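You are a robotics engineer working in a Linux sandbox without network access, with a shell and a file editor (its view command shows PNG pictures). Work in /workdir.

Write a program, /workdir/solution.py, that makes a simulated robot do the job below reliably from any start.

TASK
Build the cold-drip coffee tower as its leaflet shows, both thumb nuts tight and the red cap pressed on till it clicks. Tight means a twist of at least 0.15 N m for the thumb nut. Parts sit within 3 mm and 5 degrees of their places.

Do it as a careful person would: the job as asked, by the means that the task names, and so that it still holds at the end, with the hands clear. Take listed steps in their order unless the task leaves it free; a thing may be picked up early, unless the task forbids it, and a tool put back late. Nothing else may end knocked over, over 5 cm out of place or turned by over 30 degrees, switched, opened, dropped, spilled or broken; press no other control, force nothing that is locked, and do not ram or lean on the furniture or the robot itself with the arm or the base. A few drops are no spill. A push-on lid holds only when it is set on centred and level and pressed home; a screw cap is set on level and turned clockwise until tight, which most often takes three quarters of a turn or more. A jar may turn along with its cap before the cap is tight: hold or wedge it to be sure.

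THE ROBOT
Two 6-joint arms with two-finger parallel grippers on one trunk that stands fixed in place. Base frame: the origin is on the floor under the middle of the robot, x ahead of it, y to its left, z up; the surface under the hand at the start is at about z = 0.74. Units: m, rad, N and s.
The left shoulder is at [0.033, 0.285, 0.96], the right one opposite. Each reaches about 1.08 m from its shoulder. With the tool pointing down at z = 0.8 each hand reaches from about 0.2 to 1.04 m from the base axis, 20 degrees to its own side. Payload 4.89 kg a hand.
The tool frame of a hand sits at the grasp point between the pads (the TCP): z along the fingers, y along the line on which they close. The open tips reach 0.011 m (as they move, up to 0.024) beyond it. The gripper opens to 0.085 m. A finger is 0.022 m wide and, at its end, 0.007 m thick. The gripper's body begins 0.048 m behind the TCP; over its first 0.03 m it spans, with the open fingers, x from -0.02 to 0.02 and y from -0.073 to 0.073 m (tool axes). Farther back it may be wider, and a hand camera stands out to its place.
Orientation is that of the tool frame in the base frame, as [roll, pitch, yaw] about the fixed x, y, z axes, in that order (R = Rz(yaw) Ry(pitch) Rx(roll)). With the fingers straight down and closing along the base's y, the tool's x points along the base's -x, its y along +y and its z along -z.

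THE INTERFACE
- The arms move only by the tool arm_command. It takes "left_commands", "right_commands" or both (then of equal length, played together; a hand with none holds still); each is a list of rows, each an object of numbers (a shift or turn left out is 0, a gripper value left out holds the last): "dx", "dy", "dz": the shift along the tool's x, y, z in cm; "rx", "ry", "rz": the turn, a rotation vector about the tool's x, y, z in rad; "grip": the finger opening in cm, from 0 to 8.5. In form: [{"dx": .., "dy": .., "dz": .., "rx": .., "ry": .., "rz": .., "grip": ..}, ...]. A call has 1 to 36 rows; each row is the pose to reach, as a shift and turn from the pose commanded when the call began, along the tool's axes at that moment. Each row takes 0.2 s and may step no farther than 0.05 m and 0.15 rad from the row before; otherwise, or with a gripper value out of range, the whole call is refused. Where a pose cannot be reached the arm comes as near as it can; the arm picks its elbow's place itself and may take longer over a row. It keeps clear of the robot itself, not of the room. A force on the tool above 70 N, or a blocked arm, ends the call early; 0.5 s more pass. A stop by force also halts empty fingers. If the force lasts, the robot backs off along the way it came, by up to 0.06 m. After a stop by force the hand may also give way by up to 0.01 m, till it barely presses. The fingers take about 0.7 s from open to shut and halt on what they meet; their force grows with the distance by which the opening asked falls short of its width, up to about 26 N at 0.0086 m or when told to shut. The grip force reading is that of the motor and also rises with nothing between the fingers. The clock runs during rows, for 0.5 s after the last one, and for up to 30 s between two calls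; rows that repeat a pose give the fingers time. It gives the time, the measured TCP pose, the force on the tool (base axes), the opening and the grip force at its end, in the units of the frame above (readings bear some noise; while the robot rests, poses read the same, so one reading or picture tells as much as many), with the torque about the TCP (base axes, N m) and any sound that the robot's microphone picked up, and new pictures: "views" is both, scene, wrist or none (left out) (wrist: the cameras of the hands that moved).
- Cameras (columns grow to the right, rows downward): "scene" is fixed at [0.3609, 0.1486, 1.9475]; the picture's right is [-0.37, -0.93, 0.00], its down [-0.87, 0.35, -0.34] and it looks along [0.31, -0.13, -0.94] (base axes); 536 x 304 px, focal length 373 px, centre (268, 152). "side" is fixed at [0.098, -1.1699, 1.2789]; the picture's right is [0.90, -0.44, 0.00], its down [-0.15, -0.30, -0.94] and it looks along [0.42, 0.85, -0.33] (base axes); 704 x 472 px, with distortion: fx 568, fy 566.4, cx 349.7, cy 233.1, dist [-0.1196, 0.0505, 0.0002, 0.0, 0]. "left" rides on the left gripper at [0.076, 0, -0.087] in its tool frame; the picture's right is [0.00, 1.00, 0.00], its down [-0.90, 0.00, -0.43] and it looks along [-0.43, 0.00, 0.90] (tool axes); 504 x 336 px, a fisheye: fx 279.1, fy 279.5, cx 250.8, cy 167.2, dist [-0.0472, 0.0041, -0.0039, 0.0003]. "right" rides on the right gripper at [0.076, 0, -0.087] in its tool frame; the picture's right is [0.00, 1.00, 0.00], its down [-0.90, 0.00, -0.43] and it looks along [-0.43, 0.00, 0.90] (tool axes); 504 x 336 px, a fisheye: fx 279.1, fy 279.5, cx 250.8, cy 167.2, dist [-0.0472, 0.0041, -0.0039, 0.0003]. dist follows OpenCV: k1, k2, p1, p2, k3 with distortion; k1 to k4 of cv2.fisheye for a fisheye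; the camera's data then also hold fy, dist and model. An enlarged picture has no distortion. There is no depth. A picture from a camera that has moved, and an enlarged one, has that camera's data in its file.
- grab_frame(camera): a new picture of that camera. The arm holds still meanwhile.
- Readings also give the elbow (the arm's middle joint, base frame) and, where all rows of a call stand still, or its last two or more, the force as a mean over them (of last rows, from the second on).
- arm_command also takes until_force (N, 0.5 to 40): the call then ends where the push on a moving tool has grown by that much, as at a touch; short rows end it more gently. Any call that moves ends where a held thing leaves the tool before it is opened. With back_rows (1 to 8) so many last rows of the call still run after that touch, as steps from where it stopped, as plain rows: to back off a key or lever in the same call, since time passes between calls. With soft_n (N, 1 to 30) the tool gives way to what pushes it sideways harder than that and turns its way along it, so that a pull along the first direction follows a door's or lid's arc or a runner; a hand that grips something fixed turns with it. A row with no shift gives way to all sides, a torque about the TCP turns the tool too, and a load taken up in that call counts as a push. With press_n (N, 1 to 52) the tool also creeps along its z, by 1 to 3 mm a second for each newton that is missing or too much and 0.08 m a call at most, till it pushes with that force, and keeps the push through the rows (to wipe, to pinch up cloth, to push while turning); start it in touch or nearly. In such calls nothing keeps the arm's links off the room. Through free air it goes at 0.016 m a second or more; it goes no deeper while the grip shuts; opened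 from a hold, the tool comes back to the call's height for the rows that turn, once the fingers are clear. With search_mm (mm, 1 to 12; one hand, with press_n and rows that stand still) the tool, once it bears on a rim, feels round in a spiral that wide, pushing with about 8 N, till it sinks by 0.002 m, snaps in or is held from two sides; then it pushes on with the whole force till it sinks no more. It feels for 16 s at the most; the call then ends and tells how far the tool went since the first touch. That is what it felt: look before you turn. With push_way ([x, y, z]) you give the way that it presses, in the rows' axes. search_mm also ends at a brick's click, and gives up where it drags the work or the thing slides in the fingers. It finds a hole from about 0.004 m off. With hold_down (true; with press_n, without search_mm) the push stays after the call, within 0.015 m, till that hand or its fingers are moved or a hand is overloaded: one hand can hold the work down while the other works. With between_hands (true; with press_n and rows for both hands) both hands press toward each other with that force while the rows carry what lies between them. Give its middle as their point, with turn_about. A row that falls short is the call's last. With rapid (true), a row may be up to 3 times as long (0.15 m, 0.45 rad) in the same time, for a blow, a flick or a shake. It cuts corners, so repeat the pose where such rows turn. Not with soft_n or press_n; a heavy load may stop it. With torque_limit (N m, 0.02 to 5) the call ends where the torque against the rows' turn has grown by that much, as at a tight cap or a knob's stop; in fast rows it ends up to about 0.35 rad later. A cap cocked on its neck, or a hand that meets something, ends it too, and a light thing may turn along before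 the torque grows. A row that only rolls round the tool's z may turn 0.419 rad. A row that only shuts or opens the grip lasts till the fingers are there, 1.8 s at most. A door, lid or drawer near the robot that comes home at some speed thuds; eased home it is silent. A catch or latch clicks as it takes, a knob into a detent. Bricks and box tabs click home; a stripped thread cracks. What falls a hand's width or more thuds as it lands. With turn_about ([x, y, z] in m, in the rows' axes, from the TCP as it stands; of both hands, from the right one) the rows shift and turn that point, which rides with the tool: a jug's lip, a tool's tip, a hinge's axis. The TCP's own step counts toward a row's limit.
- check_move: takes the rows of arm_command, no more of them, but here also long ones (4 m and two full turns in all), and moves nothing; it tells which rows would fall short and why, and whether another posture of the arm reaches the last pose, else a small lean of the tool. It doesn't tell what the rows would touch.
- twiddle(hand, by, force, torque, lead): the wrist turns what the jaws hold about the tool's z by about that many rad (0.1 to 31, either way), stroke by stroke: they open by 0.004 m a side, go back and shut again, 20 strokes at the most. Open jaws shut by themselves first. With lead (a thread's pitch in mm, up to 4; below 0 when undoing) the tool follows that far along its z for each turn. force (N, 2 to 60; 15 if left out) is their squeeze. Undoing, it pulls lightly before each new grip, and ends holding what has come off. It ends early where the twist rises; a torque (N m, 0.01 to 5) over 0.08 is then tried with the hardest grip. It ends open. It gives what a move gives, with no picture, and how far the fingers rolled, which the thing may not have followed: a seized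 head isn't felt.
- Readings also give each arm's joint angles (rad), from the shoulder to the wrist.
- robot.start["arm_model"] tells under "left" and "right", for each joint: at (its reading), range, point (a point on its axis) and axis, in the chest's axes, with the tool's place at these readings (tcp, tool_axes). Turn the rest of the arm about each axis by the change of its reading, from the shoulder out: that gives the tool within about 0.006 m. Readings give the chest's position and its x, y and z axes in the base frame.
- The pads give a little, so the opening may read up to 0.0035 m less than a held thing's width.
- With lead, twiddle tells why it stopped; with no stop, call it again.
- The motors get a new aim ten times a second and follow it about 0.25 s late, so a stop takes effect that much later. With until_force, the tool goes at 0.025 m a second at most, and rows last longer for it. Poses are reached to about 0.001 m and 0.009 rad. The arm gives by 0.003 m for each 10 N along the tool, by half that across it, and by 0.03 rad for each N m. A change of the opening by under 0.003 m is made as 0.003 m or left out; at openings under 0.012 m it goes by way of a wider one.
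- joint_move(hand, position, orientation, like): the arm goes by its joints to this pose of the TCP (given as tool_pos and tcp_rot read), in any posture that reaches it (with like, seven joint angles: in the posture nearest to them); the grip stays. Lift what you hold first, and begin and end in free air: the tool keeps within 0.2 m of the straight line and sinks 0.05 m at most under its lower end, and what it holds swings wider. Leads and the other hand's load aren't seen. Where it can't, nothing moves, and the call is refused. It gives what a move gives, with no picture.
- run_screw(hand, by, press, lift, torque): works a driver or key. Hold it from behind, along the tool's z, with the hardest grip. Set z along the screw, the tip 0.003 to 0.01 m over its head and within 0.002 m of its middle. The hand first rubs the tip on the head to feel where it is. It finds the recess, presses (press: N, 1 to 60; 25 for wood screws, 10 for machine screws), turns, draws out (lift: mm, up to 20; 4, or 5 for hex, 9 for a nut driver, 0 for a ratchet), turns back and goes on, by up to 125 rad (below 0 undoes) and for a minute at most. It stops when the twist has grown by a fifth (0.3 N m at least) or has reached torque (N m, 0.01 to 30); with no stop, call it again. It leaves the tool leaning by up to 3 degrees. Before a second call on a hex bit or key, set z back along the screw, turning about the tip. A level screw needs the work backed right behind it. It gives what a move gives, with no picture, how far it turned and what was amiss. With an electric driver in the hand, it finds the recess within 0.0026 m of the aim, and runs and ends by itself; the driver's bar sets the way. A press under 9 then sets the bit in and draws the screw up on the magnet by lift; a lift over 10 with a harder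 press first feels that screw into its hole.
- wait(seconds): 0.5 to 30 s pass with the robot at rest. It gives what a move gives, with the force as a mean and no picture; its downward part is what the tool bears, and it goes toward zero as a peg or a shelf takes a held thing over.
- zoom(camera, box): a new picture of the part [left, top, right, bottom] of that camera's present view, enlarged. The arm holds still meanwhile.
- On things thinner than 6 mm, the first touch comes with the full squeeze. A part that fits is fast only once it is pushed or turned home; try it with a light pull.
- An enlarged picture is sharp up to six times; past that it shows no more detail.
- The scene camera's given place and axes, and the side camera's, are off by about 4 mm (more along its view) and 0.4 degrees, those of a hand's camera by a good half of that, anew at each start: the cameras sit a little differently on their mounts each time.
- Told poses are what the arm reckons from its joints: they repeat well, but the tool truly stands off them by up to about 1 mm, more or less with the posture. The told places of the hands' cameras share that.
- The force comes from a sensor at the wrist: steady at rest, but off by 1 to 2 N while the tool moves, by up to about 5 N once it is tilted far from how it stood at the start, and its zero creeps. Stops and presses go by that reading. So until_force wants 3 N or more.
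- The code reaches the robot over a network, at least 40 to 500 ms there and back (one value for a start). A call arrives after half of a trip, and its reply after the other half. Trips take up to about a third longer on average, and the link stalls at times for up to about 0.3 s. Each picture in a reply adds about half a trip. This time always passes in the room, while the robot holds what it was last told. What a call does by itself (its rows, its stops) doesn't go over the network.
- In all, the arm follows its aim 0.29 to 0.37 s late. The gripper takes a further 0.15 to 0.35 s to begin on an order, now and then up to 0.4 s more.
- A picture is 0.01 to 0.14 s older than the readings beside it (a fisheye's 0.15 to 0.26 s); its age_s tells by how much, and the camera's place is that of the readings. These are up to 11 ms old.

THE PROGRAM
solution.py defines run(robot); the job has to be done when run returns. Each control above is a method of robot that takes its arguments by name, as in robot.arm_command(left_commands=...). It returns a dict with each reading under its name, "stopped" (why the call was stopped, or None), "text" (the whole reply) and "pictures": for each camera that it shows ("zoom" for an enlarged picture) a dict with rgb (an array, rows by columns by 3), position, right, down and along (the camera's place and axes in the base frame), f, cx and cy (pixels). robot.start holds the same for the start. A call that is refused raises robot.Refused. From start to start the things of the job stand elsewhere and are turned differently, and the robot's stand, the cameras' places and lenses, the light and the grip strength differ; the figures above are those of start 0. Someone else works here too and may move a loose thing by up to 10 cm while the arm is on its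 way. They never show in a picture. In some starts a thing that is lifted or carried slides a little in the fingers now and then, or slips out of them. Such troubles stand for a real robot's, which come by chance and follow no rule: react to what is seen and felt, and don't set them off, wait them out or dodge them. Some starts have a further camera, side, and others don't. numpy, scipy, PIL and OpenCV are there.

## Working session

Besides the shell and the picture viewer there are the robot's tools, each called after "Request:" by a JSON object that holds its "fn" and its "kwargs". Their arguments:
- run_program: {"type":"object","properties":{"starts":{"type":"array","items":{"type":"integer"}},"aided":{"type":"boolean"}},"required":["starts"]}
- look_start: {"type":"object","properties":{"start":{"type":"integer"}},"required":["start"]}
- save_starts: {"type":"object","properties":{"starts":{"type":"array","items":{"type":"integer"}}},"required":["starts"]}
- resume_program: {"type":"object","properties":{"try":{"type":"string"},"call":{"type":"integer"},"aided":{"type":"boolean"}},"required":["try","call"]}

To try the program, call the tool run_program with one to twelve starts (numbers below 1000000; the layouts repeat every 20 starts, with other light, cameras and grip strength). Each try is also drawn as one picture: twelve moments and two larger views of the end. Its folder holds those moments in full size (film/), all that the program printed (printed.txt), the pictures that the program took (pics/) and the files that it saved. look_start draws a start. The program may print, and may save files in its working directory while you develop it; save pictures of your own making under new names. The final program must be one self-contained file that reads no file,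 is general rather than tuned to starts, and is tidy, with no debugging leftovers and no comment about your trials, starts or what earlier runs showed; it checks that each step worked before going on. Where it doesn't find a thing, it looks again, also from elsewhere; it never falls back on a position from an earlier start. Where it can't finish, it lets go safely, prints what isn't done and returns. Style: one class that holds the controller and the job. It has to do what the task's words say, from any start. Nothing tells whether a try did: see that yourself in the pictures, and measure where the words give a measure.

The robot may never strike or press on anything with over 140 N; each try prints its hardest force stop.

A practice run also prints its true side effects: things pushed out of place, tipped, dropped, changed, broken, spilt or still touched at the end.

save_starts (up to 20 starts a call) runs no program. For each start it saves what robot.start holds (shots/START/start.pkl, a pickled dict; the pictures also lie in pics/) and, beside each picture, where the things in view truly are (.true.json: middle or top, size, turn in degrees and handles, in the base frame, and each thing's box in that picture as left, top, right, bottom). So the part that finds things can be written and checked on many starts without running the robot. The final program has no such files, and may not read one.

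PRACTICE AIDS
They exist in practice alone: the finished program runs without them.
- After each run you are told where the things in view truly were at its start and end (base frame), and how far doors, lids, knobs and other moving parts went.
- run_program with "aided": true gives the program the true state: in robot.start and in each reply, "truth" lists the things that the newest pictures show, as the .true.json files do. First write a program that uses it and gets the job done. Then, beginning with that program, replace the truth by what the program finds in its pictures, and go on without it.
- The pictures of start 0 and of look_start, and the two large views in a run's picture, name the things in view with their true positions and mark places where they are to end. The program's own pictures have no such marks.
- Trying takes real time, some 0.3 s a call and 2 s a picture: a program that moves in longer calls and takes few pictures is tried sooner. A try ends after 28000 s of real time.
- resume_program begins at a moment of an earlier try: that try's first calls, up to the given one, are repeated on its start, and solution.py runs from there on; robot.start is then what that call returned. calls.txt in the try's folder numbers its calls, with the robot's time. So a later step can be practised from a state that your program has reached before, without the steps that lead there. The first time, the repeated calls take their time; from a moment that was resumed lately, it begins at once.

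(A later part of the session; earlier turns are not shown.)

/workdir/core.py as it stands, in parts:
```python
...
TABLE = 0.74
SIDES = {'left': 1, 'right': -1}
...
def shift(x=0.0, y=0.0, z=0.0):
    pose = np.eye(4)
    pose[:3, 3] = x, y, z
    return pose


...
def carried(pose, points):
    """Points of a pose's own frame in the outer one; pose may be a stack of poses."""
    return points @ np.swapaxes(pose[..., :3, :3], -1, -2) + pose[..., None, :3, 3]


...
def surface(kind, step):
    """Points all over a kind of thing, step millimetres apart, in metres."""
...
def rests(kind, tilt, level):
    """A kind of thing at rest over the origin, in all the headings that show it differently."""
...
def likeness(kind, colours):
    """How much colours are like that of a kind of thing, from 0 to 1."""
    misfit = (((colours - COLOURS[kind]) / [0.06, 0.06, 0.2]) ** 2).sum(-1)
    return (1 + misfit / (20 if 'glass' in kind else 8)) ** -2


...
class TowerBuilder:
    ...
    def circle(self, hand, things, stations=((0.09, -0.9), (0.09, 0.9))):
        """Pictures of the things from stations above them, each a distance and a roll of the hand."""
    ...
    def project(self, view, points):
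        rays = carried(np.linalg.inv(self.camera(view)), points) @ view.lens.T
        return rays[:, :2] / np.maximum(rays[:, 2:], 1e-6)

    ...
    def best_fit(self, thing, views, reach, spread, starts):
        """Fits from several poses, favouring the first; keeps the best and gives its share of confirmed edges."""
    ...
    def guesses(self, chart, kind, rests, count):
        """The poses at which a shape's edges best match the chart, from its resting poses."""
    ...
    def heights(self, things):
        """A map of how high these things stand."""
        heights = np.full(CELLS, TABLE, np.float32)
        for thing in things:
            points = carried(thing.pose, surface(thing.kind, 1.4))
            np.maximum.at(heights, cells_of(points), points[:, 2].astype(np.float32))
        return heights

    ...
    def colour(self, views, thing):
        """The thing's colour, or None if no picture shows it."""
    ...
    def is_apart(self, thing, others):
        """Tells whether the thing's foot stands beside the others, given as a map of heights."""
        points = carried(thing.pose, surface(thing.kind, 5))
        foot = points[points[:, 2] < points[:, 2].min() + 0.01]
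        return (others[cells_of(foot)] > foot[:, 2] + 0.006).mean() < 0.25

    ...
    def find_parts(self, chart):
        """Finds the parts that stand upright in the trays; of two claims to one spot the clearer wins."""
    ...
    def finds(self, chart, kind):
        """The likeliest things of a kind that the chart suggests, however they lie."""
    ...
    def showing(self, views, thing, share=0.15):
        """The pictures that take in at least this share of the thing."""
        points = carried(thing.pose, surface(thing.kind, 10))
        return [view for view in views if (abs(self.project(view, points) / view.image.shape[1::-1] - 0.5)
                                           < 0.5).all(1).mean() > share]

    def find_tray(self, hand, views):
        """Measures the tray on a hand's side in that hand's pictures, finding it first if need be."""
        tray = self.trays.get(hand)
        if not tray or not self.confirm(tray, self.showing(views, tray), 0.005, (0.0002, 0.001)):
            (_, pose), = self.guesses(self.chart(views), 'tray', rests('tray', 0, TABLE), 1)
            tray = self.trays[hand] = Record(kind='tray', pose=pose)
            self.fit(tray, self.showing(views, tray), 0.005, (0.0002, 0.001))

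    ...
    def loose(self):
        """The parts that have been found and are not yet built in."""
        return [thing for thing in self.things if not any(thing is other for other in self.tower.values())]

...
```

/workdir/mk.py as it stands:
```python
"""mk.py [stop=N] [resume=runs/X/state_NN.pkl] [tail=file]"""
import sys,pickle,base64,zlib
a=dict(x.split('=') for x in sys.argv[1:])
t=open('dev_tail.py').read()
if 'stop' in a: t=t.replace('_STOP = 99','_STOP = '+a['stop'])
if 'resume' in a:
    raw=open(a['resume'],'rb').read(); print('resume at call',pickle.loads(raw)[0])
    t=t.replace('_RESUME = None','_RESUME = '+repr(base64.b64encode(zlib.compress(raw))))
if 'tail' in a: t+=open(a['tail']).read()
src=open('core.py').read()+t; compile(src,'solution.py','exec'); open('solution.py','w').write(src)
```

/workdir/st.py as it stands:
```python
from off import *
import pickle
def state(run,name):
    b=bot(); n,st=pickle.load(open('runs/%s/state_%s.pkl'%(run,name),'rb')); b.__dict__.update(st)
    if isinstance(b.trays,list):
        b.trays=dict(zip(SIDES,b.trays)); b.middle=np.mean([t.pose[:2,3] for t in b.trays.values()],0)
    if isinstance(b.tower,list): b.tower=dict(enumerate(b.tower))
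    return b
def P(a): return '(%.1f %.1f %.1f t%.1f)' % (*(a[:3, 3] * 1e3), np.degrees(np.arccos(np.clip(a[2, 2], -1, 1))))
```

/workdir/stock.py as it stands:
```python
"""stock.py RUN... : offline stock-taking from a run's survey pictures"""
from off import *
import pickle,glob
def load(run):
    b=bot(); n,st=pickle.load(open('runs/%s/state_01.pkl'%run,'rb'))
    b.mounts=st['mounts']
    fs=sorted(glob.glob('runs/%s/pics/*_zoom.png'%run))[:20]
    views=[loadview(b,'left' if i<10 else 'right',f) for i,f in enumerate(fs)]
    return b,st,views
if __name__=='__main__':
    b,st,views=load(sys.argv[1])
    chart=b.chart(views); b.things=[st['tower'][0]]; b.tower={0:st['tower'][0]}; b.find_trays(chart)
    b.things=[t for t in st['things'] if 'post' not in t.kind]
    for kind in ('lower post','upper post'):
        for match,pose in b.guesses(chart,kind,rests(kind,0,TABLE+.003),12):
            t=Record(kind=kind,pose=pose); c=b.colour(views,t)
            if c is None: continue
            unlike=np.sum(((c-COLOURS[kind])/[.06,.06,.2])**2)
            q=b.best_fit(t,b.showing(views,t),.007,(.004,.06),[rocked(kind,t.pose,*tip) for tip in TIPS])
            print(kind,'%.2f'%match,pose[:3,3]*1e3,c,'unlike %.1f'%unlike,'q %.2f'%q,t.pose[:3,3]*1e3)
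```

```bash
cd /workdir && sed -n 1220,1611p core.py
```

```text
        """How to take the part: straight to its seat, or else to a better place on the table."""
        maps = self.maps(part)
        choices = side_grips('valve') if part.kind == 'valve' and part.pose[2, 2] < 0.7 else grips(part.kind)
        plan = self.best_grip(part, choices, maps,
                              lambda hand, grip: self.placing(hand, step, grip.pose, grip.width, maps)[0])
        plan.direct = True
        least = min(self.least_placing(step, maps).values()) if plan.total > 15 else 0
        if plan.total > least + 15:
            stands = self.stands(step, part.pose, maps)
            detour = self.best_grip(part, grips(part.kind) + side_grips(part.kind), maps,
                                    lambda hand, grip: self.standing(hand, grip.pose, grip.opening, stands, maps)[0])
            detour.direct, detour.total = False, detour.total + least + 12 + 5 * detours
            plan = min(plan, detour, key=lambda option: option.total)
        return plan

    def clarity(self, thing, tool, opening):
        """How well the edges that a hand's camera would see fix the thing in its least sure direction."""
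        eye = (tool @ CAMERA)[:3, 3]
        points, ways = self.visible(thing, eye, tool, opening, 3)
        normals = np.cross(ways, points - eye)[(abs(fisheye(tool, points) - [252, 168]) < [240, 158]).all(1)]
        level = normals[:, :2] / (np.linalg.norm(normals, axis=1)[:, None] + 1e-9)
        return np.linalg.eigvalsh(level.T @ level)[0]

    def outlook(self, hand, goal, things):
        """The tool pose near goal from which the camera best sees the things, the load kept from the table's edge."""
        heights = widened(self.obstacles(), 7) + 0.02
        points, best, most = self.bulk(hand, self.opening(hand)), goal, 0
        for ahead, aside, above in product((0, 0.04, 0.07, 0.095), (0, 0.06, -0.06, 0.1, -0.1), (0, 0.04)):
            pose = goal @ shift(-ahead, aside)
            pose[2, 3] = goal[2, 3]
            pose = shift(z=above - min(headroom(heights, pose, points), 0)) @ pose
            self.load.part.pose = pose @ self.load.offset
            score = min(self.clarity(thing, pose, self.opening(hand)) for thing in things)
            score *= (1 - 3 * np.hypot(ahead - 0.075, aside) - 2 * above) * reachable(hand, pose)
            if middle_of(self.load.part)[0] < self.middle[0] - 0.16:
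                score *= 0.4
            if score > most:
                best, most = pose, score
        self.load.part.pose = self.tool(hand) @ self.load.offset
        return best

    # ---- Handling ----

    def look_again(self, hand, part, views):
        """Looks at a loose part once more and refines its pose."""
        before = part.pose
        views.append(self.look(hand, part))
        starts = [shift(z=z) @ before for z in (-0.0025, 0.0025)]
        if abs(before[2, 2]) < 0.7:
            starts += [before @ shift(z=along) for along in (-0.016, -0.008, 0.008, 0.016)]
        if not self.confirm(part, views[-1:], 0.007, (0.002, 0.03), starts):
            self.mistakes.append(part)
            self.forget(part)
            raise RuntimeError('it is not where it was seen')
        if np.linalg.norm(part.pose[:2, 3] - before[:2, 3]) > 0.003:
            del views[:-1]
        self.confirm(part, views, 0.002, (0.002, 0.05))

    def reach_for(self, plan):
        """Brings the open fingers down beside the part, watching it on the way."""
        hand, part, grip = plan.hand, plan.part, plan.grip
        part.pose, views, points = plan.pose, [], hand_points(round(grip.opening, 3))
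        self.make_way(hand)
        self.travel(hand, part.pose @ grip.pose, grip.opening)
        depth = -headroom(widened(self.heights([part]), 6), part.pose @ grip.pose, points)
        for above in (depth + 0.012, 0):
            self.look_again(hand, part, views)
            goal = part.pose @ grip.pose
            goal = shift(z=max(above, min(0.001 - headroom(self.obstacles(part), goal, points), 0.003))) @ goal
            over = shift(z=self.tool(hand)[2, 3] - goal[2, 3]) @ goal
            self.move(hand, over)
            if over[2, 3] > goal[2, 3] and self.feel(hand, goal) and self.tool(hand)[2, 3] > goal[2, 3] + 0.003:
                self.failed_grips.append(self.tool(hand))
                raise RuntimeError('something is in the way of the fingers')
        self.look_again(hand, part, views)

    def pick(self, plan):
        """Takes the part in the hand."""
        hand, part, grip = plan.hand, plan.part, plan.grip
        self.reach_for(plan)
        self.grip(hand, grip.width - 0.004 if part.kind == 'collar' else 0)
        if abs(self.opening(hand) - grip.width + 0.001) > 0.004:
            self.grip(hand, grip.opening)
            self.failed_grips.append(self.tool(hand))
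            self.forget(part)
            raise RuntimeError('the fingers did not close on it')
        offset = np.linalg.inv(self.tool(hand)) @ part.pose
        self.load = Record(hand=hand, part=part, width=grip.width, offset=offset, skew=np.eye(4),
                           found=part.pose, returnable=plan.direct)
        self.inspect()
        if part.kind == 'collar':
            # The soft collar looks displaced when it is squeezed; only later changes count.
            centred = shift(y=-offset[1, 3]) @ offset
            self.load.skew, self.load.offset = np.linalg.inv(self.load.offset) @ centred, centred
        self.draw_out()

    def draw_out(self):
        """Takes the part in the hand out sideways from under the tower's shelves, if it lies there."""
        points = carried(self.load.part.pose, surface(self.load.part.kind, 5))
        shelves = [thing for thing in self.tower.values()
                   if 'shelf' in thing.kind and thing.pose[2, 3] > points[:, 2].min() + 0.01]
        roofed = widened(self.heights(shelves), 2) > TABLE
        way = min(np.array([*product(range(-8, 9), range(-8, 9), [0])]) * 0.01,
                  key=lambda way: roofed[cells_of(points + way)].any() + np.linalg.norm(way))
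        if way.any():
            self.feel(self.load.hand, shift(*way[:2], 0.005) @ self.tool(self.load.hand))

    def inspect(self):
        """Measures how the part sits in the hand, where it may have slid; tells whether it was seen."""
        load, tool = self.load, self.tool(self.load.hand)
        view, held = self.look(load.hand, load.part), load.offset @ np.linalg.inv(load.skew)
        pads = shift(z=fingertip(load.width) - 0.012)

        def slid(drops, swings):
            return [shift(z=-drop) @ tool @ pads @ turn(y=swing) @ np.linalg.inv(pads) @ held
                    for drop, swing in product(drops, swings)]

        near = slid((0, 0.003, 0.006, 0.01, -0.003, -0.006), [0]) + slid([0], (0.08, -0.08))
        quality = self.best_fit(load.part, [view], 0.005, (0.002, 0.04), near)
        if quality < 0.75:
            far = slid((0, 0.005, 0.01, 0.016), (0, 0.1, -0.1, 0.2, -0.2, 0.35, -0.35))
            quality = self.best_fit(load.part, [view], 0.005, (0.002, 0.04), [load.part.pose, *far])
        if quality > 0.45:
            load.offset = np.linalg.inv(tool) @ load.part.pose @ load.skew
        load.part.pose = tool @ load.offset
        return quality > 0.45

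    def release(self, gap=0.005):
        load, self.load = self.load, None
        self.grip(load.hand, min(load.width + gap, 0.085))

    def put_down(self, step):
        """Sets the part that a hand holds back where it was, or on the table as nearly upright as can be."""
        load, maps = self.load, self.maps(self.load.part)
        held, stand = np.linalg.inv(load.offset), load.found
        back, load.returnable = load.returnable, False
        if not back:
            stand = self.standing(load.hand, held, load.width + 0.014, self.stands(step, load.found, maps), maps)[1]
        self.travel(load.hand, stand @ held)
        self.inspect()
        goal = stand @ np.linalg.inv(load.offset)
        for above in (0.045, 0.035):
            self.move(load.hand, shift(z=above) @ goal)
        self.feel(load.hand, shift(z=-0.01) @ goal, 0.0025)
        if back and self.tool(load.hand)[2, 3] > goal[2, 3] + 0.005:
            raise RuntimeError('it does not go back to its place')
        load.part.pose = settled(step.kind, load.part.pose, carried(stand, surface(step.kind, 5))[:, 2].min())
        self.release(0.016)
        self.rise(load.hand, 0.03)

    def sight(self, step, spin):
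        """Measures what the part is to sit on, looking past the part in the hand."""
        hand, members = self.load.hand, [self.tower[i] for i in step.on]
        self.travel(hand, self.outlook(hand, self.seat(step) @ spin @ np.linalg.inv(self.load.offset), members))
        if step.on == [0]:
            shown = self.follow_tower([self.look(hand, *members)])
        else:
            shown = all(self.confirm(member, [self.look(hand, member)], 0.004, (0.001, 0.005)) for member in members)
        if not shown:
            self.put_down(step)
            self.check_tower(hand, step)
            raise RuntimeError('its seat was not where it was expected')

    def is_in(self, step, part, lead_in=0.0):
        """Tells whether the part, as last measured, is in its seat or no more than lead_in above it."""
        off = part.pose[:3, 3] - self.seat(step)[:3, 3]
        return np.hypot(*off[:2]) < 0.003 and -0.004 < off[2] < lead_in + 0.003 and part.pose[2, 2] > np.cos(0.07)

    def place(self, step):
        """Lowers the part that the hand holds into its seat, till it is felt to rest there."""
        hand, part = self.load.hand, self.load.part
        spin = self.placing(hand, step, np.linalg.inv(self.load.offset), self.load.width, self.maps(part))[1]

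        def goal(above):
            return shift(z=above) @ self.seat(step) @ spin @ np.linalg.inv(self.load.offset)

        def is_down():
            return part.pose[2, 3] - self.seat(step)[2, 3] < LEAD_INS.get(step.kind, 0) + 0.003

        for attempt in range(3):
            self.sight(step, spin)
            entry = -headroom(self.obstacles(), self.seat(step), surface(part.kind, 4))
            self.travel(hand, goal(entry + 0.02))
            if not self.inspect():
                raise RuntimeError('it has shifted in the fingers')
            for above in (0.008, 0.004):
                self.move(hand, goal(entry + above))
            if not self.feel(hand, goal(-0.006), 0.0025):
                # A lightly held part that meets something slides in the fingers instead.
                self.inspect()
            elif attempt and not is_down():
                self.press(hand, 8, search_mm=4)
                self.feel(hand, shift(z=goal(-0.006)[2, 3] - self.tool(hand)[2, 3]) @ self.tool(hand), 0.0025)
            if step.kind == 'nut' and part.pose[2, 3] < self.seat(step)[2, 3] + 0.001:
                self.put_down(step)
                part.pose = part.pose @ shift(z=0.016) @ turn(y=np.pi)
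                raise RuntimeError('it is upside down, for its thread does not bear on the stud')
            if is_down():
                return
            self.rise(hand, goal(entry + 0.01)[2, 3] - self.tool(hand)[2, 3])
        raise RuntimeError('it does not go into its seat')

    def verify(self, hand, step, part):
        """Looks whether the part has stayed in its seat; forgets its place if it is not seen."""
        before = part.pose
        starts = [shift(z=z) @ before for z in (self.seat(step)[2, 3] - before[2, 3], 0.003)]
        self.rise(hand, 0.03)
        if not self.confirm(part, [self.look(hand, part)], 0.004, (0.002, 0.04), starts):
            starts += [rocked(part.kind, before, *tip) for tip in product((-0.25, 0, 0.25), repeat=2)]
            if not self.confirm(part, self.circle(hand, [part]), 0.006, (0.004, 0.08), starts):
                self.forget(part)
                raise RuntimeError('it is no longer in its seat')
        if not self.is_in(step, part):
            raise RuntimeError('it is not fully in its seat')

    def tighten(self, hand, step):
        """Screws down the nut that the fingers hold or flank on its stud."""
        seat = self.seat(step)
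        centred = hand_pose(seat[:3, 3] + [0, 0, 0.007 + fingertip(0.025)], 0)
        if self.load:
            centred[:2, 3], self.load = (self.tool(hand) @ shift(z=fingertip(0.025)))[:2, 3], None
        centred = centred @ turn(z=-arm_state(hand, centred).roll)

        def twiddle(by):
            stopped = self.call('twiddle', hand=hand, by=by, lead=1.25, torque=0.25)['stopped']
            self.move(hand, centred, 0.038)
            return 'torque' in str(stopped) or 'too hard' in str(stopped)

        if not any(twiddle(14.0) for _ in range(2)):
            # The thread's drag twists the post in its socket and the nut would clamp it so.
            # Drawing the shelf round the same way meanwhile lets both spring back square.
            aside = shift(*seat[:3, 1] * -np.sign(step.x) * 0.0055) @ centred
            for _ in range(4):
                self.move(hand, centred @ turn(z=-2.6))
                self.grip(hand, 0)
                self.move(hand, aside @ turn(z=-2.6))
                stopped = self.follow(hand, [aside @ turn(z=roll) for roll in np.arange(-2.5, 2.6, 0.1)],
                                      torque_limit=0.2)
                self.move(hand, shift(*centred[:3, 3] - aside[:3, 3]) @ self.tool(hand))
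                self.grip(hand, 0.038)
                if stopped:
                    break
            self.move(hand, centred)
            if not any(twiddle(6.0) for _ in range(4)):
                raise RuntimeError('the nut does not get tight')

    def press_cap(self, hand, step):
        """Starts the cap on the stem if the hand holds it, then presses on its top till it clicks."""
        self.sounds = []
        if self.load:
            self.feel(hand, shift(z=-0.012) @ self.tool(hand), 0.002, 12)
            self.release(0.012)
        top = self.tool(hand)
        lowest = [-0.011 * np.clip(top[2, 0] / 0.2, -1, 1), 0, fingertip(0)]
        top[:3, 3] = self.seat(step)[:3, 3] + [0, 0, 0.0172] - top[:3, :3] @ lowest
        self.rise(hand, top[2, 3] + 0.016 - self.tool(hand)[2, 3])
        self.move(hand, shift(z=0.016) @ top)
        self.grip(hand, 0)
        self.feel(hand, shift(z=-0.006) @ top, 0.002)
        for force in (20, 35, 50):
            if not any('snap' in sound or 'click' in sound for sound in self.sounds):
                self.press(hand, force)
        self.rise(hand, 0.02)
        self.grip(hand, 0.04)

    def base_shift(self):
        """The least shift of the base that brings the tower's top as far within reach as it can be."""
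        base = self.tower[0]
        crowded = widened(self.obstacles(base), 6) > TABLE
        foot = carried(base.pose, surface('base', 8))
        front = min(foot[:, 0].min(), self.middle[0] - 0.18)
        tops = [('right', 0.074, 0.32), ('right', -0.074, 0.32), ('right', 0, 0.41), ('left', 0, 0.42)]

        def cost(way):
            blocked = np.array([crowded[cells_of(foot + way * t)].sum() for t in (0, 0.5, 1)])
            if blocked.max() > blocked[0] or foot[:, 0].min() + way[0] < front:
                return np.inf
            spares = [arm_state(hand, hand_pose((base.pose @ [x, 0, z, 1])[:3] + way, 0)).spare for hand, x, z in tops]
            return np.linalg.norm(way) + 5 * np.maximum(0.015 - np.array(spares), 0).sum()

        return min(np.array([(-x, y, 0) for x in range(22) for y in range(-14, 15)]) / 100, key=cost)

    def fetch_base(self):
        """Draws the base nearer by its ring if it stands too far away."""
        base, angles = self.tower[0], np.linspace(0, 2 * np.pi, 24, endpoint=False)
        for _ in range(4):
            way = self.base_shift()
            if np.linalg.norm(way) < 0.015:
                return
            hand, maps = 'left' if base.pose[1, 3] > 0 else 'right', self.maps(base)
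            rings = np.array([hand_pose([0, 0, 0.022 + fingertip(0.082)], np.arctan2(-way[0], way[1]) + angle)
                              for angle in angles])
            cost = sum(self.awkwardness(hand, shift(*base.pose[:3, 3] + way * t) @ rings, 0.082, maps, 0.1)
                       for t in (0, 0.5, 1))
            ring = rings[np.argmin(cost + 12 * abs(np.sin(angles)))]
            self.make_way(hand)
            self.travel(hand, shift(*base.pose[:3, 3]) @ ring, 0.082)
            if self.follow_tower([self.look(hand, base)]):
                self.drag(hand, shift(*base.pose[:3, 3]) @ ring, way)
            if not self.follow_tower([self.look(hand, base)]):
                self.find_tower(hand)

    def drag(self, hand, ring, way):
        """Grips the base's ring, with the hand at this pose, and slides the base along the way."""
        self.move(hand, shift(z=0.03) @ ring)
        self.feel(hand, shift(z=-0.006) @ ring, 0.0025)
        if self.tool(hand)[2, 3] < ring[2, 3] + 0.0025:
            self.rise(hand, 0.0025)
            self.grip(hand, 0)
            if self.opening(hand) > 0.07:
                start = self.tool(hand)
                self.feel(hand, shift(*way * (1 + 0.004 / np.linalg.norm(way))) @ start, force=25)
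                self.move_tower(shift(*self.tool(hand)[:2, 3] - start[:2, 3]) @ self.tower[0].pose)
            self.grip(hand, 0.085)
        self.rise(hand, 0.12)

    # ---- The job ----

    def fetch(self, step):
        """Takes a part for this step in its hand, setting it upright or nearer first if need be."""
        for detours in range(4):
            self.search(step)
            plans = [self.plan(step, part, detours) for part in self.loose() if part.kind == step.kind]
            if not plans:
                self.mistakes = []
                raise RuntimeError('it is not to be found')
            plan = min(plans, key=lambda plan: plan.total)
            if plan.total > NEVER:
                self.forget(plan.part)
                raise RuntimeError('it is out of reach')
            self.pick(plan)
            if plan.direct:
                return plan
            self.put_down(step)
        raise RuntimeError('it does not stay upright')

    def mount(self, step):
        """Does one step of the leaflet."""
        if step.kind == 'base':
            return self.take_stock()
        if self.load:
            self.put_down(step)
        if len(self.tower) == 1:
            self.fetch_base()
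        seated = Record(kind=step.kind, pose=shift(z=LEAD_INS.get(step.kind, 0)) @ self.seat(step))
        if step.kind in self.missing() and self.nearness(step.kind, seated.pose[:2, 3]) > 0.98:
            self.examine(seated)
        part = next((part for part in self.loose() if part.kind == step.kind
                     and self.is_in(step, part, LEAD_INS.get(step.kind, 0))), None)
        if part:
            plan = self.best_grip(part, grips(part.kind), self.maps(part), lambda hand, _: 4 * (hand != step.hand))
            self.reach_for(plan)
        else:
            plan = self.fetch(step)
            self.place(step)
        if step.kind == 'nut':
            self.tighten(plan.hand, step)
        elif step.kind == 'cap':
            self.press_cap(plan.hand, step)
        elif self.load:
            self.release()
        self.verify(plan.hand, step, plan.part)
        self.tower[step.number], self.mistakes, self.failed_grips = plan.part, [], []

    def attempt(self, name, action, *arguments):
        """Runs an action and tells whether it went through."""
        try:
            action(*arguments)
            return True
        except Exception as trouble:
            print(f'{name}: {trouble}')
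            return False

    def build(self):
        """Builds as much of the tower as can be built, then lets go and clears the hands."""
        attempts = Counter()
        while self.pending() and attempts[self.pending()[0].number] < 10:
            step = self.pending()[0]
            attempts[step.number] += 1
            self.attempt(step.kind, self.mount, step)
        if self.pending():
            print('Not done:', ', '.join(step.kind for step in self.pending()))
        for _ in range(3):
            if self.load:
                self.attempt('letting go', self.put_down, self.pending()[0])
        for hand in SIDES:
            if not self.attempt('clearing the hands', self.park, hand):
                self.attempt('clearing the hands', self.rise, hand, 0.05)


def run(robot):
    TowerBuilder(robot).build()
```

```bash
cd /workdir && cp core.py core_v8.py && cat dev_tail.py && cat stock2.py && nproc && free -g && python mk.py
```

```text
# ---------------- development hooks ----------------
import time as _time, pickle as _pickle, base64 as _b64, zlib as _zlib, traceback as _tb
np.set_printoptions(precision=1, suppress=True, linewidth=220)
_RESUME = None
_STOP = 99
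_LIMIT = 3600
_KEYS = ('mounts', 'tints', 'things', 'tower', 'load', 'trays', 'pegs', 'middle', 'failed_grips', 'mistakes', 'last_seen')
_NAMES = {'drip tower base': 'base', 'small carafe': 'carafe', 'drip collar': 'collar', 'amber grounds glass': 'amber glass', 'stone filter': 'filter', 'drip spreader': 'spreader', 'blue water glass': 'blue glass', 'drip valve': 'valve', 'tank lid': 'lid', 'thumb nut': 'nut'}
def _d(a, b):
    d = difference(a, b); return '[%.1f %.1f %.1f|%.1f %.1f %.1f]' % (*(d[:3] * 1e3), *np.degrees(d[3:]))
def _p(a): return '(%.1f %.1f %.1f t%.1f)' % (*(a[:3, 3] * 1e3), np.degrees(np.arccos(np.clip(a[2, 2], -1, 1))))
class _Stop(BaseException): pass
class Dev(TowerBuilder):
    n = 0; depth = 0; quiet = 0; nov = 0; truth = {}; events = []; tried = 0
    def log(self, *a):
        print('%4d %5.0f ' % (self.n, self.readings.get('time', 0)) + ' ' * self.depth + ' '.join(str(x) for x in a), file=self.f, flush=True)
    def save(self, name):
        _pickle.dump((self.n, {k: getattr(self, k) for k in _KEYS}), open('state_%s.pkl' % name, 'wb'))
    def call(self, control, **k):
        self.n += 1
        if _time.time() - self.t0 > _LIMIT: self.events.append('WATCHDOG'); raise _Stop
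        try: r = super().call(control, **k); err = None
        except RuntimeError as e: r = self.readings; err = e
        except self.robot.Refused as e: self.log('REFUSED', control, e); raise
        if r.get('truth'): self.truth = r['truth']
        hand = k.get('hand') or ('left' if 'left_commands' in k else 'right')
        if control not in ('zoom', 'grab_frame'):
            t = r['text']; snd = [l for l in t.split('\n') if l.lower().startswith(('sound', 'heard', 'microphone'))]
            if r['stopped'] or control != 'arm_command' or len(k) > 1 or snd:
                self.log('CALL', control, {a: b for a, b in k.items() if 'commands' not in a}, 'stopped=', str(r['stopped']).replace('the force on the tool changed by as much as was asked', 'TOUCH').split(';')[0], _p(self.tool(hand)), 'F', np.array(r[hand + '_wrist_force']), 'T', r[hand + '_torque'], 'w %.1f' % (self.opening(hand) * 1e3), snd or '')
            if control != 'arm_command' or 'search_mm' in k or 'press_n' in k: self.log('TEXT', ' / '.join(l for l in t.split('\n') if not l.startswith(('left_', 'right_', 'chest', 'time'))))
        if err: raise err
        return r
    def view(self, hand, picture):
        v = super().view(hand, picture); v.rgb = picture['rgb']; v.n = self.n; return v
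    def best_fit(self, thing, views, reach, spread, starts):
        self.quiet += 1; q = super().best_fit(thing, views, reach, spread, starts); self.quiet -= 1
        return self.report(thing, views, q, starts[0])
    def fit(self, thing, views, reach, spread):
        before = thing.pose
        s = super().fit(thing, views, reach, spread); self.report(thing, views, s.mean(), before); return s
    def report(self, thing, views, q, before):
        if not self.quiet:
            tr = ''
            c = carried(thing.pose, np.array([[0, 0, surface(thing.kind, 5)[:, 2].max() / 2]]))[0]
            ds = [c - t['centre'] for t in self.truth if _NAMES.get(t['name'], t['name']) == thing.kind and 'centre' in t]
            if ds: tr = 'err %s' % (min(ds, key=np.linalg.norm) * 1e3)
            self.log('fit', thing.kind, [v.n for v in views], 'q%.2f' % q, _d(thing.pose, before), _p(thing.pose), tr)
            if len(views) == 1:
                v = views[0]; im = np.ascontiguousarray(v.rgb).copy(); eye = self.camera(v)[:3, 3]
                P, _ = self.visible(thing, eye, v.tool, v.opening, max(.8, 9 * np.linalg.norm(thing.pose[:3, 3] - eye) / v.lens[0, 0] / MM))
                if len(P):
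                    for u in np.clip(self.project(v, P), -50, 2000): cv2.circle(im, tuple(int(x) for x in u * 16), 12, (0, 255, 0), -1, cv2.LINE_AA, 4)
                cv2.imwrite('ov_%04d_%s.jpg' % (v.n, thing.kind.replace(' ', '')), im[..., ::-1], [cv2.IMWRITE_JPEG_QUALITY, 85])
                self.fits.append(dict(n=v.n, kind=thing.kind, pose=thing.pose, before=before, q=q, hand=v.hand, told=v.told, tool=v.tool, opening=v.opening, mount=self.mounts[v.hand], held=bool(self.load and self.load.part is thing), placed=any(thing is t for t in self.tower.values()), truth=[t for t in self.truth if _NAMES.get(t['name'], t['name']) == thing.kind], lens=v.lens, others=[(t.kind, t.pose) for t in self.things if t is not thing]))
        return q
    def mount(self, step):
        i = step.number
        self.tried = self.tried + 1 if getattr(self, 'last', None) == i else 0; self.last = i
        self.save('%02d' % i + ('_%d' % self.tried if self.tried else ''))
        if i >= _STOP: raise _Stop
        self.log('=== STEP', i, step.kind, self.tried)
        try: return super().mount(step)
        except Exception as e:
            if not isinstance(e, RuntimeError): self.log(_tb.format_exc()); self.events.append('EXC@%d' % self.n)
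            self.log('TROUBLE', str(e).split(';')[0], [f.name for f in _tb.extract_tb(e.__traceback__) if f.name not in ('f', 'mount', 'call')]); raise
    def attempt(self, name, action, *a):
        import io, contextlib
        out = io.StringIO()
        with contextlib.redirect_stdout(out): r = super().attempt(name, action, *a)
        if not r: self.events.append('[%s@%d]' % (out.getvalue().strip().replace(': it ', ':')[:32], self.n))
        return r
def _wrap(name, quiet=False, show=None):
    inner = getattr(Dev, name, None)
    if inner is None: return
    def f(self, *a, **k):
        self.depth += 1; self.quiet += quiet; t0 = _time.process_time()
        try: r = inner(self, *a, **k)
        finally: self.depth -= 1; self.quiet -= quiet
        s = show(self, r, *a) if show else r
        t0 = _time.process_time() - t0
        if name in ('finds', 'examine') and self.truth and self.pending(): self.log('TRUTH', [(t['centre'], t.get('tilt')) for t in self.truth if 'centre' in t and _NAMES.get(t['name'], t['name']) == (a[1] if name == 'finds' else a[0].kind)])
        if s is not None: self.log(name, '->', s, 'cpu %.0f' % t0 if t0 > 3 else '')
        if (r is False or r is np.False_) and name != 'recognise': self.events.append('%s@%d/%d' % (name, len(self.tower), self.n))
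        return r
    setattr(Dev, name, f)
_wrap('find', True, lambda s, r, c, k: (k, r and ('%.2f' % r.score, _p(r.pose))))
_wrap('finds', True, lambda s, r, c, k: (k, ['%.2f %s' % (x.score, _p(x.pose)) for x in r]))
_wrap('find_tray', True, lambda s, r, h, v: (_p(s.trays[h].pose), round(np.degrees(np.arctan2(s.trays[h].pose[1, 0], s.trays[h].pose[0, 0])))))
_wrap('solve_mount', True, lambda s, r, h, v, b: (h, round(r * 1e3, 2), _d(s.mounts[h], np.eye(4)), _p(b.pose)))
_wrap('plan', False, lambda s, r, st, p, n: 'total %.1f' % r.total + (' %s direct %s cost %.1f grip %s open %.0f heading %.0f' % (r.hand, r.direct, r.grip.cost, _p(r.grip.pose), r.grip.opening * 1e3, np.degrees(np.arctan2(r.pose[1, 0], r.pose[0, 0]))) if r.total < np.inf else ''))
_wrap('base_shift', False, lambda s, r: r * 1e3)
_wrap('outlook', False, lambda s, r, h, g, t: _d(r, g))
_wrap('travel', False, lambda s, r, h, g, *a: _d(s.tool(h), g) if np.hypot(*difference(s.tool(h), g)[:2]) > .004 else None)
_wrap('grip', False, lambda s, r, h, o: '%.1f asked %.1f force %s' % (s.opening(h) * 1e3, o * 1e3, s.readings[h + '_grasp_force']))
_wrap('inspect', False, lambda s, r: (r, s.load and _p(s.load.offset), s.load and np.degrees(s.load.offset[:2, 2])))
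_wrap('place', False, lambda s, r, st: s.load and _d(s.load.part.pose, s.seat(st)))
_wrap('standing', False, lambda s, r, *a: None)
_wrap('put_down', False, lambda s, r, st: [(t.kind, _p(t.pose)) for t in s.loose() if t.kind == st.kind])
_wrap('verify', False, lambda s, r, h, st, p: _d(p.pose, s.seat(st)))
_wrap('agreement', True, lambda s, r, t, v: '%s %.2f %s like %s' % (t.kind, r, _p(t.pose), s.colour(v, t) is not None and '%.2f' % likeness(t.kind, s.colour(v, t))))
_wrap('recognise', True, lambda s, r, t, v: (bool(r), [x.n for x in v], _p(t.pose)))
_wrap('examine', False, lambda s, r, f: (_p(f.pose), 'MISTAKE' if s.mistakes and s.mistakes[-1] is f else _p(s.things[-1].pose)))
for _n in ('pick', 'follow_tower', 'calibrate', 'take_stock', 'tighten', 'press_cap', 'fetch_base', 'find_tower', 'check_tower'): _wrap(_n)
def run(robot):
    t0 = _time.time(); b = Dev(robot); b.f = open('log.txt', 'w'); b.fits = []; b.events = []; b.t0 = t0
    if _RESUME:
        b.n, state = _pickle.loads(_zlib.decompress(_b64.b64decode(_RESUME))); b.__dict__.update(state)
    try: b.build()
    except _Stop: pass
    except Exception: print(_tb.format_exc()[-600:]); b.log(_tb.format_exc())
    _pickle.dump(b.fits, open('fits.pkl', 'wb')); b.save('end')
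    import resource
    print('steps', len(b.tower), 'real', round(_time.time() - t0), 'MB', resource.getrusage(0).ru_maxrss // 1024, ' '.join(b.events))
"""offline stock-taking benchmark"""
from st import *
from stock import load
for run in sys.argv[1:]:
    t0=time.process_time(); b,st,views=load(run); s=int(run.split('start')[1])%20
    chart=b.chart(views); sv={'left':views[:10],'right':views[10:]}
    for h in SIDES:
        b.find_tray(h,sv[h]); b.tints[h]+=b.colour(sv[h],b.trays[h])
    tq=[b.best_fit(Record(kind='tray',pose=b.trays[h].pose),b.showing(sv[h],b.trays[h]),.005,(.0002,.001),[b.trays[h].pose]) for h in SIDES]
    td=[np.linalg.norm(b.trays[h].pose[:2,3]-o.pose[:2,3])*1e3 for h,o in zip(SIDES,st['trays'])]
    base=st['tower'][0]; b.things=[base]; b.tower={0:base}; b.find_parts(chart)
    out=[]
    for t in b.loose():
        d=min([np.linalg.norm(t.pose[:3,3]-o.pose[:3,3]) for o in st['things'] if o.kind==t.kind] or [9])
        if d>.003 or t.score<.25: out.append('%s %.2f off %.1f %s'%(t.kind,t.score,d*1e3,P(t.pose)))
    print(run,'cpu %.0f'%(time.process_time()-t0),'tray q',np.array(tq),np.array(td),'missing',b.missing(),out,flush=True)
2
               total        used        free      shared  buff/cache   available
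Mem:               3           0           3           0           0           3
Swap:              0           0           0
```

```bash
cd /workdir && ls runs | tail -30 && (OMP_NUM_THREADS=1 python stock2.py $(ls -d runs/021_* | head -4) > s2a.txt 2>&1 &) ; OMP_NUM_THREADS=1 timeout 560 python stock2.py $(ls -d runs/022_* | head -5) ; cat s2a.txt
```

```text
021_start36
022_start21
022_start25
022_start27
022_start28
022_start32
022_start33
022_start35
022_start44
023_start27
024_start40
024_start41
024_start42
024_start43
024_start45
024_start46
024_start47
024_start48
024_start49
024_start50
024_start51
024_start52
025_start53
025_start54
025_start55
025_start56
025_start57
025_start58
025_start59
025_start60
Traceback (most recent call last):
  File "/workdir/stock2.py", line 5, in <module>
    t0=time.process_time(); b,st,views=load(run); s=int(run.split('start')[1])%20
                                       ~~~~^^^^^
  File "/workdir/stock.py", line 5, in load
    b=bot(); n,st=pickle.load(open('runs/%s/state_01.pkl'%run,'rb'))
                              ~~~~^^^^^^^^^^^^^^^^^^^^^^^^^^^^^^^^^
FileNotFoundError: [Errno 2] No such file or directory: 'runs/runs/021_start24/state_01.pkl'Traceback (most recent call last):
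  File "/workdir/stock2.py", line 5, in <module>
    t0=time.process_time(); b,st,views=load(run); s=int(run.split('start')[1])%20
                                       ~~~~^^^^^
  File "/workdir/stock.py", line 5, in load
    b=bot(); n,st=pickle.load(open('runs/%s/state_01.pkl'%run,'rb'))
                              ~~~~^^^^^^^^^^^^^^^^^^^^^^^^^^^^^^^^^
FileNotFoundError: [Errno 2] No such file or directory: 'runs/runs/022_start21/state_01.pkl'
```

```bash
cd /workdir && (OMP_NUM_THREADS=1 python stock2.py $(ls runs | grep ^021_ | head -4) > s2a.txt 2>&1 &) ; OMP_NUM_THREADS=1 timeout 560 python stock2.py $(ls runs | grep ^022_ | head -5) ; cat s2a.txt
```

```text
022_start21 cpu 12 tray q [0.85 0.83] [0.03 0.02] missing [] []
022_start25 cpu 11 tray q [0.86 0.78] [0.01 0.17] missing [] []
022_start27 cpu 11 tray q [0.82 0.85] [3.42 0.02] missing ['lower post'] ['upper post 0.48 off 60.0 (740.2 -359.1 745.4 t0.2)']
022_start28 cpu 11 tray q [0.82 0.89] [0.05 0.02] missing [] []
022_start32 cpu 10 tray q [0.76 0.81] [0.01 0.07] missing [] ['collar 0.43 off 4.6 (663.6 420.3 740.2 t0.7)']
021_start24 cpu 11 tray q [0.86 0.71] [0.02 0.08] missing [] []
021_start25 cpu 11 tray q [0.84 0.82] [0.01 0.06] missing [] []
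021_start28 cpu 12 tray q [0.84 0.89] [0.05 0.03] missing [] []
021_start32 cpu 10 tray q [0.84 0.8 ] [0.01 0.03] missing [] []
```

```bash
cd /workdir && grep -n "find \|finds\|examine\|STEP 1 " runs/022_start27/log.txt | head -50; cat stock.py | head -20; python - <<'E'
import json,glob
for f in glob.glob('shots/7/*.true.json')+glob.glob('shots/7/pics/*scene*.true.json'):
    print(f)
E
```

```text
5:  62   124  find -> ('pale shelf', 0, 0.749, ('0.56', '(568.4 -263.8 752.3 t0.0)')) 
6:  62   124  find -> ('dark shelf', 0, 0.749, ('0.61', '(680.9 -446.9 740.8 t4.0)')) 
7:  62   124  find -> ('blue glass', 0, 0.743, ('0.59', '(669.4 359.3 744.5 t0.0)')) 
8:  62   124  find -> ('amber glass', 0, 0.743, ('0.69', '(762.7 358.0 744.5 t0.1)')) 
9:  62   124  find -> ('lid', 0, 0.743, ('0.52', '(534.9 365.6 745.8 t0.0)')) 
10:  62   124  find -> ('collar', 0, 0.743, ('0.63', '(509.9 295.6 745.8 t0.0)')) 
11:  62   124  find -> ('spreader', 0, 0.743, ('0.57', '(493.4 470.8 746.1 t2.3)')) 
12:  62   124  find -> ('lower post', 0, 0.743, ('0.46', '(740.3 -179.0 744.1 t0.2)')) 
13:  62   124  find -> ('lower post', 0, 0.743, ('0.18', '(740.2 -359.6 738.9 t0.1)')) 
14:  62   124  find -> ('upper post', 0, 0.743, ('0.51', '(739.9 -299.1 744.3 t0.1)')) 
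15:  62   124  find -> ('upper post', 0, 0.743, ('0.15', '(989.3 -142.9 747.0 t13.1)')) 
16:  62   124  find -> ('cap', 0, 0.743, ('0.53', '(512.5 -318.5 743.7 t0.1)')) 
17:  62   124  find -> ('valve', 0, 0.743, ('0.51', '(674.7 270.2 745.7 t0.4)')) 
18:  62   124  find -> ('nut', 0, 0.743, ('0.58', '(648.1 -367.1 744.3 t2.6)')) 
19:  62   124  find -> ('nut', 0, 0.743, ('0.49', '(498.3 -183.8 744.6 t0.0)')) 
20:  62   124  find -> ('filter', 0, 0.743, ('0.46', '(624.8 437.3 745.4 t0.1)')) 
21:  62   124  find -> ('carafe', 0, 0.743, ('0.28', '(698.8 451.2 743.7 t0.1)')) 
22:  62   124 === STEP 1 carafe 0
256: 306   618  find -> ('pale shelf', 0.0, 0.743, ('0.61', '(621.3 -249.8 751.9 t0.1)')) 
257: 306   618  find -> ('pale shelf', 0.0, 0.758, ('0.67', '(621.5 -249.8 752.6 t0.1)')) 
260: 311   637  examine -> (True, ['(621.5 -249.8 752.6 t0.1)', '(621.3 -249.8 751.9 t0.1)'], '(621.5 -250.2 752.0 t0.2)') 
261: 311   637  find -> ('upper post', 0.0, 0.743, ('0.11', '(945.7 -118.1 741.8 t0.2)')) 
262: 311   637  find -> ('upper post', 0.0, 0.758, None) 
263: 311   637  find -> ('upper post', np.float64(1.57), 0.743, None) 
264: 311   637  find -> ('upper post', np.float64(1.57), 0.758, ('0.15', '(964.5 -65.2 769.5 t89.9)')) 
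269: 315   655  examine -> (True, ['(964.5 -65.2 769.5 t89.9)'], '(963.7 -63.0 766.6 t93.5)') 
270: 315   655  find -> ('cap', 0.0, 0.743, ('0.53', '(601.6 -328.5 743.7 t0.3)')) 
271: 315   655  find -> ('cap', 0.0, 0.758, ('0.21', '(603.3 -327.8 746.2 t4.9)')) 
272: 315   655  find -> ('cap', np.float64(1.57), 0.743, ('0.20', '(610.2 -323.5 755.0 t90.5)')) 
273: 315   655  find -> ('cap', np.float64(1.57), 0.758, None) 
274: 315   655  find -> ('cap', 3.14, 0.743, ('0.18', '(601.7 -328.5 759.5 t180.0)')) 
275: 315   655  find -> ('cap', 3.14, 0.758, ('0.12', '(603.6 -332.3 775.8 t166.6)')) 
278: 319   671  examine -> (True, ['(601.6 -328.5 743.7 t0.3)', '(603.3 -327.8 746.2 t4.9)', '(610.2 -323.5 755.0 t90.5)', '(601.7 -328.5 759.5 t180.0)', '(603.6 -332.3 775.8 t166.6)'], '(601.1 -329.1 744.5 t1.7)') 
279: 319   671  find -> ('nut', 0.0, 0.743, ('0.49', '(540.6 -218.9 743.9 t9.2)')) 
280: 319   671  find -> ('nut', 0.0, 0.758, ('0.26', '(737.9 -316.3 745.5 t6.3)')) 
281: 319   671  find -> ('nut', np.float64(1.57), 0.743, None) 
282: 319   671  find -> ('nut', np.float64(1.57), 0.758, None) 
283: 319   671  find -> ('nut', 3.14, 0.743, ('0.16', '(540.0 -221.1 763.7 t174.7)')) 
284: 319   671  find -> ('nut', 3.14, 0.758, ('0.14', '(549.9 -214.7 774.3 t166.5)')) 
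287: 323   690  examine -> (True, ['(540.6 -218.9 743.9 t9.2)', '(540.0 -221.1 763.7 t174.7)', '(549.9 -214.7 774.3 t166.5)'], '(540.4 -221.9 745.1 t0.8)') 
288: 323   690  find -> ('nut', 0.0, 0.743, ('0.27', '(736.3 -316.6 744.2 t0.6)')) 
289: 323   690  find -> ('nut', 0.0, 0.758, ('0.26', '(737.9 -316.3 745.5 t6.3)')) 
290: 323   690  find -> ('nut', np.float64(1.57), 0.743, None) 
291: 323   690  find -> ('nut', np.float64(1.57), 0.758, None) 
292: 323   690  find -> ('nut', 3.14, 0.743, ('0.10', '(736.8 -316.8 762.8 t174.5)')) 
293: 323   690  find -> ('nut', 3.14, 0.758, None) 
296: 327   709  examine -> (True, ['(736.3 -316.6 744.2 t0.6)', '(737.9 -316.3 745.5 t6.3)', '(736.8 -316.8 762.8 t174.5)'], '(735.8 -317.1 745.2 t0.5)') 
306: 343   732  find -> ('upper post', 0.0, 0.743, ('0.14', '(978.2 -140.4 747.8 t12.7)')) 
307: 343   732  find -> ('upper post', 0.0, 0.758, ('0.13', '(981.0 -136.3 761.7 t11.4)')) 
308: 343   732  find -> ('upper post', np.float64(1.57), 0.743, None) 
"""stock.py RUN... : offline stock-taking from a run's survey pictures"""
from off import *
import pickle,glob
def load(run):
    b=bot(); n,st=pickle.load(open('runs/%s/state_01.pkl'%run,'rb'))
    b.mounts=st['mounts']
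    fs=sorted(glob.glob('runs/%s/pics/*_zoom.png'%run))[:20]
    views=[loadview(b,'left' if i<10 else 'right',f) for i,f in enumerate(fs)]
    return b,st,views
if __name__=='__main__':
    b,st,views=load(sys.argv[1])
    chart=b.chart(views); b.things=[st['tower'][0]]; b.tower={0:st['tower'][0]}; b.find_trays(chart)
    b.things=[t for t in st['things'] if 'post' not in t.kind]
    for kind in ('lower post','upper post'):
        for match,pose in b.guesses(chart,kind,rests(kind,0,TABLE+.003),12):
            t=Record(kind=kind,pose=pose); c=b.colour(views,t)
            if c is None: continue
            unlike=np.sum(((c-COLOURS[kind])/[.06,.06,.2])**2)
            q=b.best_fit(t,b.showing(views,t),.007,(.004,.06),[rocked(kind,t.pose,*tip) for tip in TIPS])
            print(kind,'%.2f'%match,pose[:3,3]*1e3,c,'unlike %.1f'%unlike,'q %.2f'%q,t.pose[:3,3]*1e3)
shots/7/pics/000_scene.true.json
```

```bash
cd /workdir && cat > t33.py <<'E'
from st import *
from stock import load
run='022_start27'
b,st,views=load(run)
chart=b.chart(views); sv={'left':views[:10],'right':views[10:]}
for h in SIDES:
    b.find_tray(h,sv[h]); b.tints[h]+=b.colour(sv[h],b.trays[h])
b.middle=np.mean([t.pose[:2,3] for t in b.trays.values()],0)
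base=st['tower'][0]; b.things=[base]; b.tower={0:base}; b.find_parts(chart)
for t in b.loose(): print(t.kind,'%.2f'%t.score,P(t.pose))
kind='lower post'
others=b.heights(b.things)
for match,pose in b.guesses(chart,kind,rests(kind,0,TABLE+.003),30):
    t=Record(kind=kind,pose=pose); c=b.colour(views,t)
    if c is None: continue
    if pose[1,3]<-.1 and pose[0,3]<.8:
        q=b.best_fit(t,b.showing(views,t),.007,(.004,.06),[t.pose])
        print('%.2f'%match,P(pose),c,'like %.2f'%likeness(kind,c),b.is_apart(t,others),'q %.2f'%q,P(t.pose))
print([(f.score,P(f.pose)) for f in b.finds(chart,kind)])
E
OMP_NUM_THREADS=1 python t33.py; python - <<'E'
import json
for t in json.load(open('/workdir/shots/7/pics/000_scene.true.json')):
    if 'post' in str(t.get('name')): print(t)
E
```

```text
amber glass 0.72 (762.7 358.1 744.5 t0.1)
dark shelf 0.68 (680.9 -446.1 741.1 t0.7)
blue glass 0.66 (669.2 359.2 744.5 t0.0)
collar 0.62 (509.9 295.6 745.9 t0.0)
nut 0.57 (498.5 -183.7 744.8 t0.0)
cap 0.56 (512.5 -318.5 743.9 t0.1)
nut 0.56 (648.3 -367.8 744.1 t0.0)
spreader 0.55 (493.5 470.8 746.1 t2.4)
pale shelf 0.55 (568.4 -263.8 752.3 t0.0)
lid 0.53 (534.9 365.6 745.8 t0.0)
upper post 0.53 (740.2 -298.9 744.2 t0.2)
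valve 0.50 (674.6 270.2 745.5 t0.4)
upper post 0.48 (740.2 -359.1 745.4 t0.2)
filter 0.45 (624.7 437.2 745.5 t0.1)
lower post 0.43 (740.3 -179.1 744.1 t0.1)
carafe 0.34 (698.7 451.2 744.1 t0.2)
0.39 (740.0 -240.0 743.0 t0.0) [ 0.04 -0.31 -0.56] like 0.15 True q 0.88 (740.4 -239.1 744.0 t0.1)
0.38 (740.0 -180.0 743.0 t0.0) [ 0.07 -0.05 -0.62] like 0.82 False q 0.89 (740.2 -179.1 744.2 t0.1)
0.26 (740.0 -298.0 743.0 t0.0) [ 0.12 -0.19 -0.27] like 0.34 False q 0.66 (740.2 -300.0 739.7 t0.7)
0.25 (740.0 -360.0 743.0 t0.0) [ 0.11 -0.21 -0.35] like 0.34 False q 0.67 (740.1 -359.7 740.0 t0.2)
0.23 (674.0 -440.0 743.0 t0.0) [ 0.01 -0.01 -0.47] like 0.40 False q 0.34 (669.7 -439.8 741.2 t0.0)
0.22 (488.0 -504.0 743.0 t0.0) [-0.13 -0.02  0.04] like 0.05 True q 0.19 (490.4 -500.0 743.8 t1.6)
0.22 (650.0 -380.0 743.0 t0.0) [-0.01 -0.02 -0.2 ] like 0.21 False q 0.41 (648.4 -378.7 742.0 t0.1)
0.21 (488.0 -292.0 743.0 t0.0) [-0.12 -0.02  0.04] like 0.06 True q 0.22 (488.3 -290.3 745.0 t2.3)
0.21 (500.0 -600.0 743.0 t0.0) [ 0.04  0.05 -0.3 ] like 0.19 True q 0.33 (502.4 -604.3 742.1 t2.9)
0.21 (488.0 -306.0 743.0 t0.0) [-0.12 -0.02  0.03] like 0.06 True q 0.24 (490.1 -302.7 741.8 t0.0)
0.21 (592.0 -600.0 743.0 t0.0) [ 0.03  0.07 -0.2 ] like 0.14 True q 0.26 (590.8 -601.4 743.0 t2.0)
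0.20 (488.0 -210.0 743.0 t0.0) [-0.12 -0.02  0.06] like 0.05 True q 0.25 (490.6 -209.2 745.7 t0.2)
[(np.float64(0.23669990062315507), '(625.9 -403.3 753.9 t87.8)'), (np.float64(0.23669990062315507), '(625.9 -403.3 753.9 t87.8)'), (np.float64(0.23669990062315507), '(625.9 -403.3 753.9 t87.8)')]Traceback (most recent call last):
  File "<stdin>", line 3, in <module>
AttributeError: 'str' object has no attribute 'get'
```

```bash
cd /workdir && cat > t34.py <<'E'
from st import *
from stock import load
import glob
run='022_start27'
b,st,views=load(run)
fs=sorted(glob.glob('runs/%s/pics/*_zoom.png'%run))[:20]
t=Record(kind='lower post',pose=shift(.7404,-.2391,.744))
ims=[]
for v,f in zip(views,fs):
    if any(v is w for w in b.showing(views,t,.3)):
        im=cv2.imread(f); px=b.project(v,carried(t.pose,surface('lower post',10)))
        for u in px[::7]: cv2.circle(im,tuple(int(x) for x in u),1,(0,255,0),-1)
        print(f,b.colour([v],t)); ims.append(cv2.resize(im,(480,480)))
while len(ims)%3: ims.append(ims[0]*0)
cv2.imwrite('pics/a.png',np.vstack([np.hstack(ims[i:i+3]) for i in range(0,len(ims),3)]))
E
OMP_NUM_THREADS=1 python t34.py
```

```text
runs/022_start27/pics/031_zoom.png [ 0.19 -0.5  -0.63]
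runs/022_start27/pics/036_zoom.png [ 0.17 -0.16 -0.66]
runs/022_start27/pics/038_zoom.png [ 0.19 -0.45 -0.65]
```

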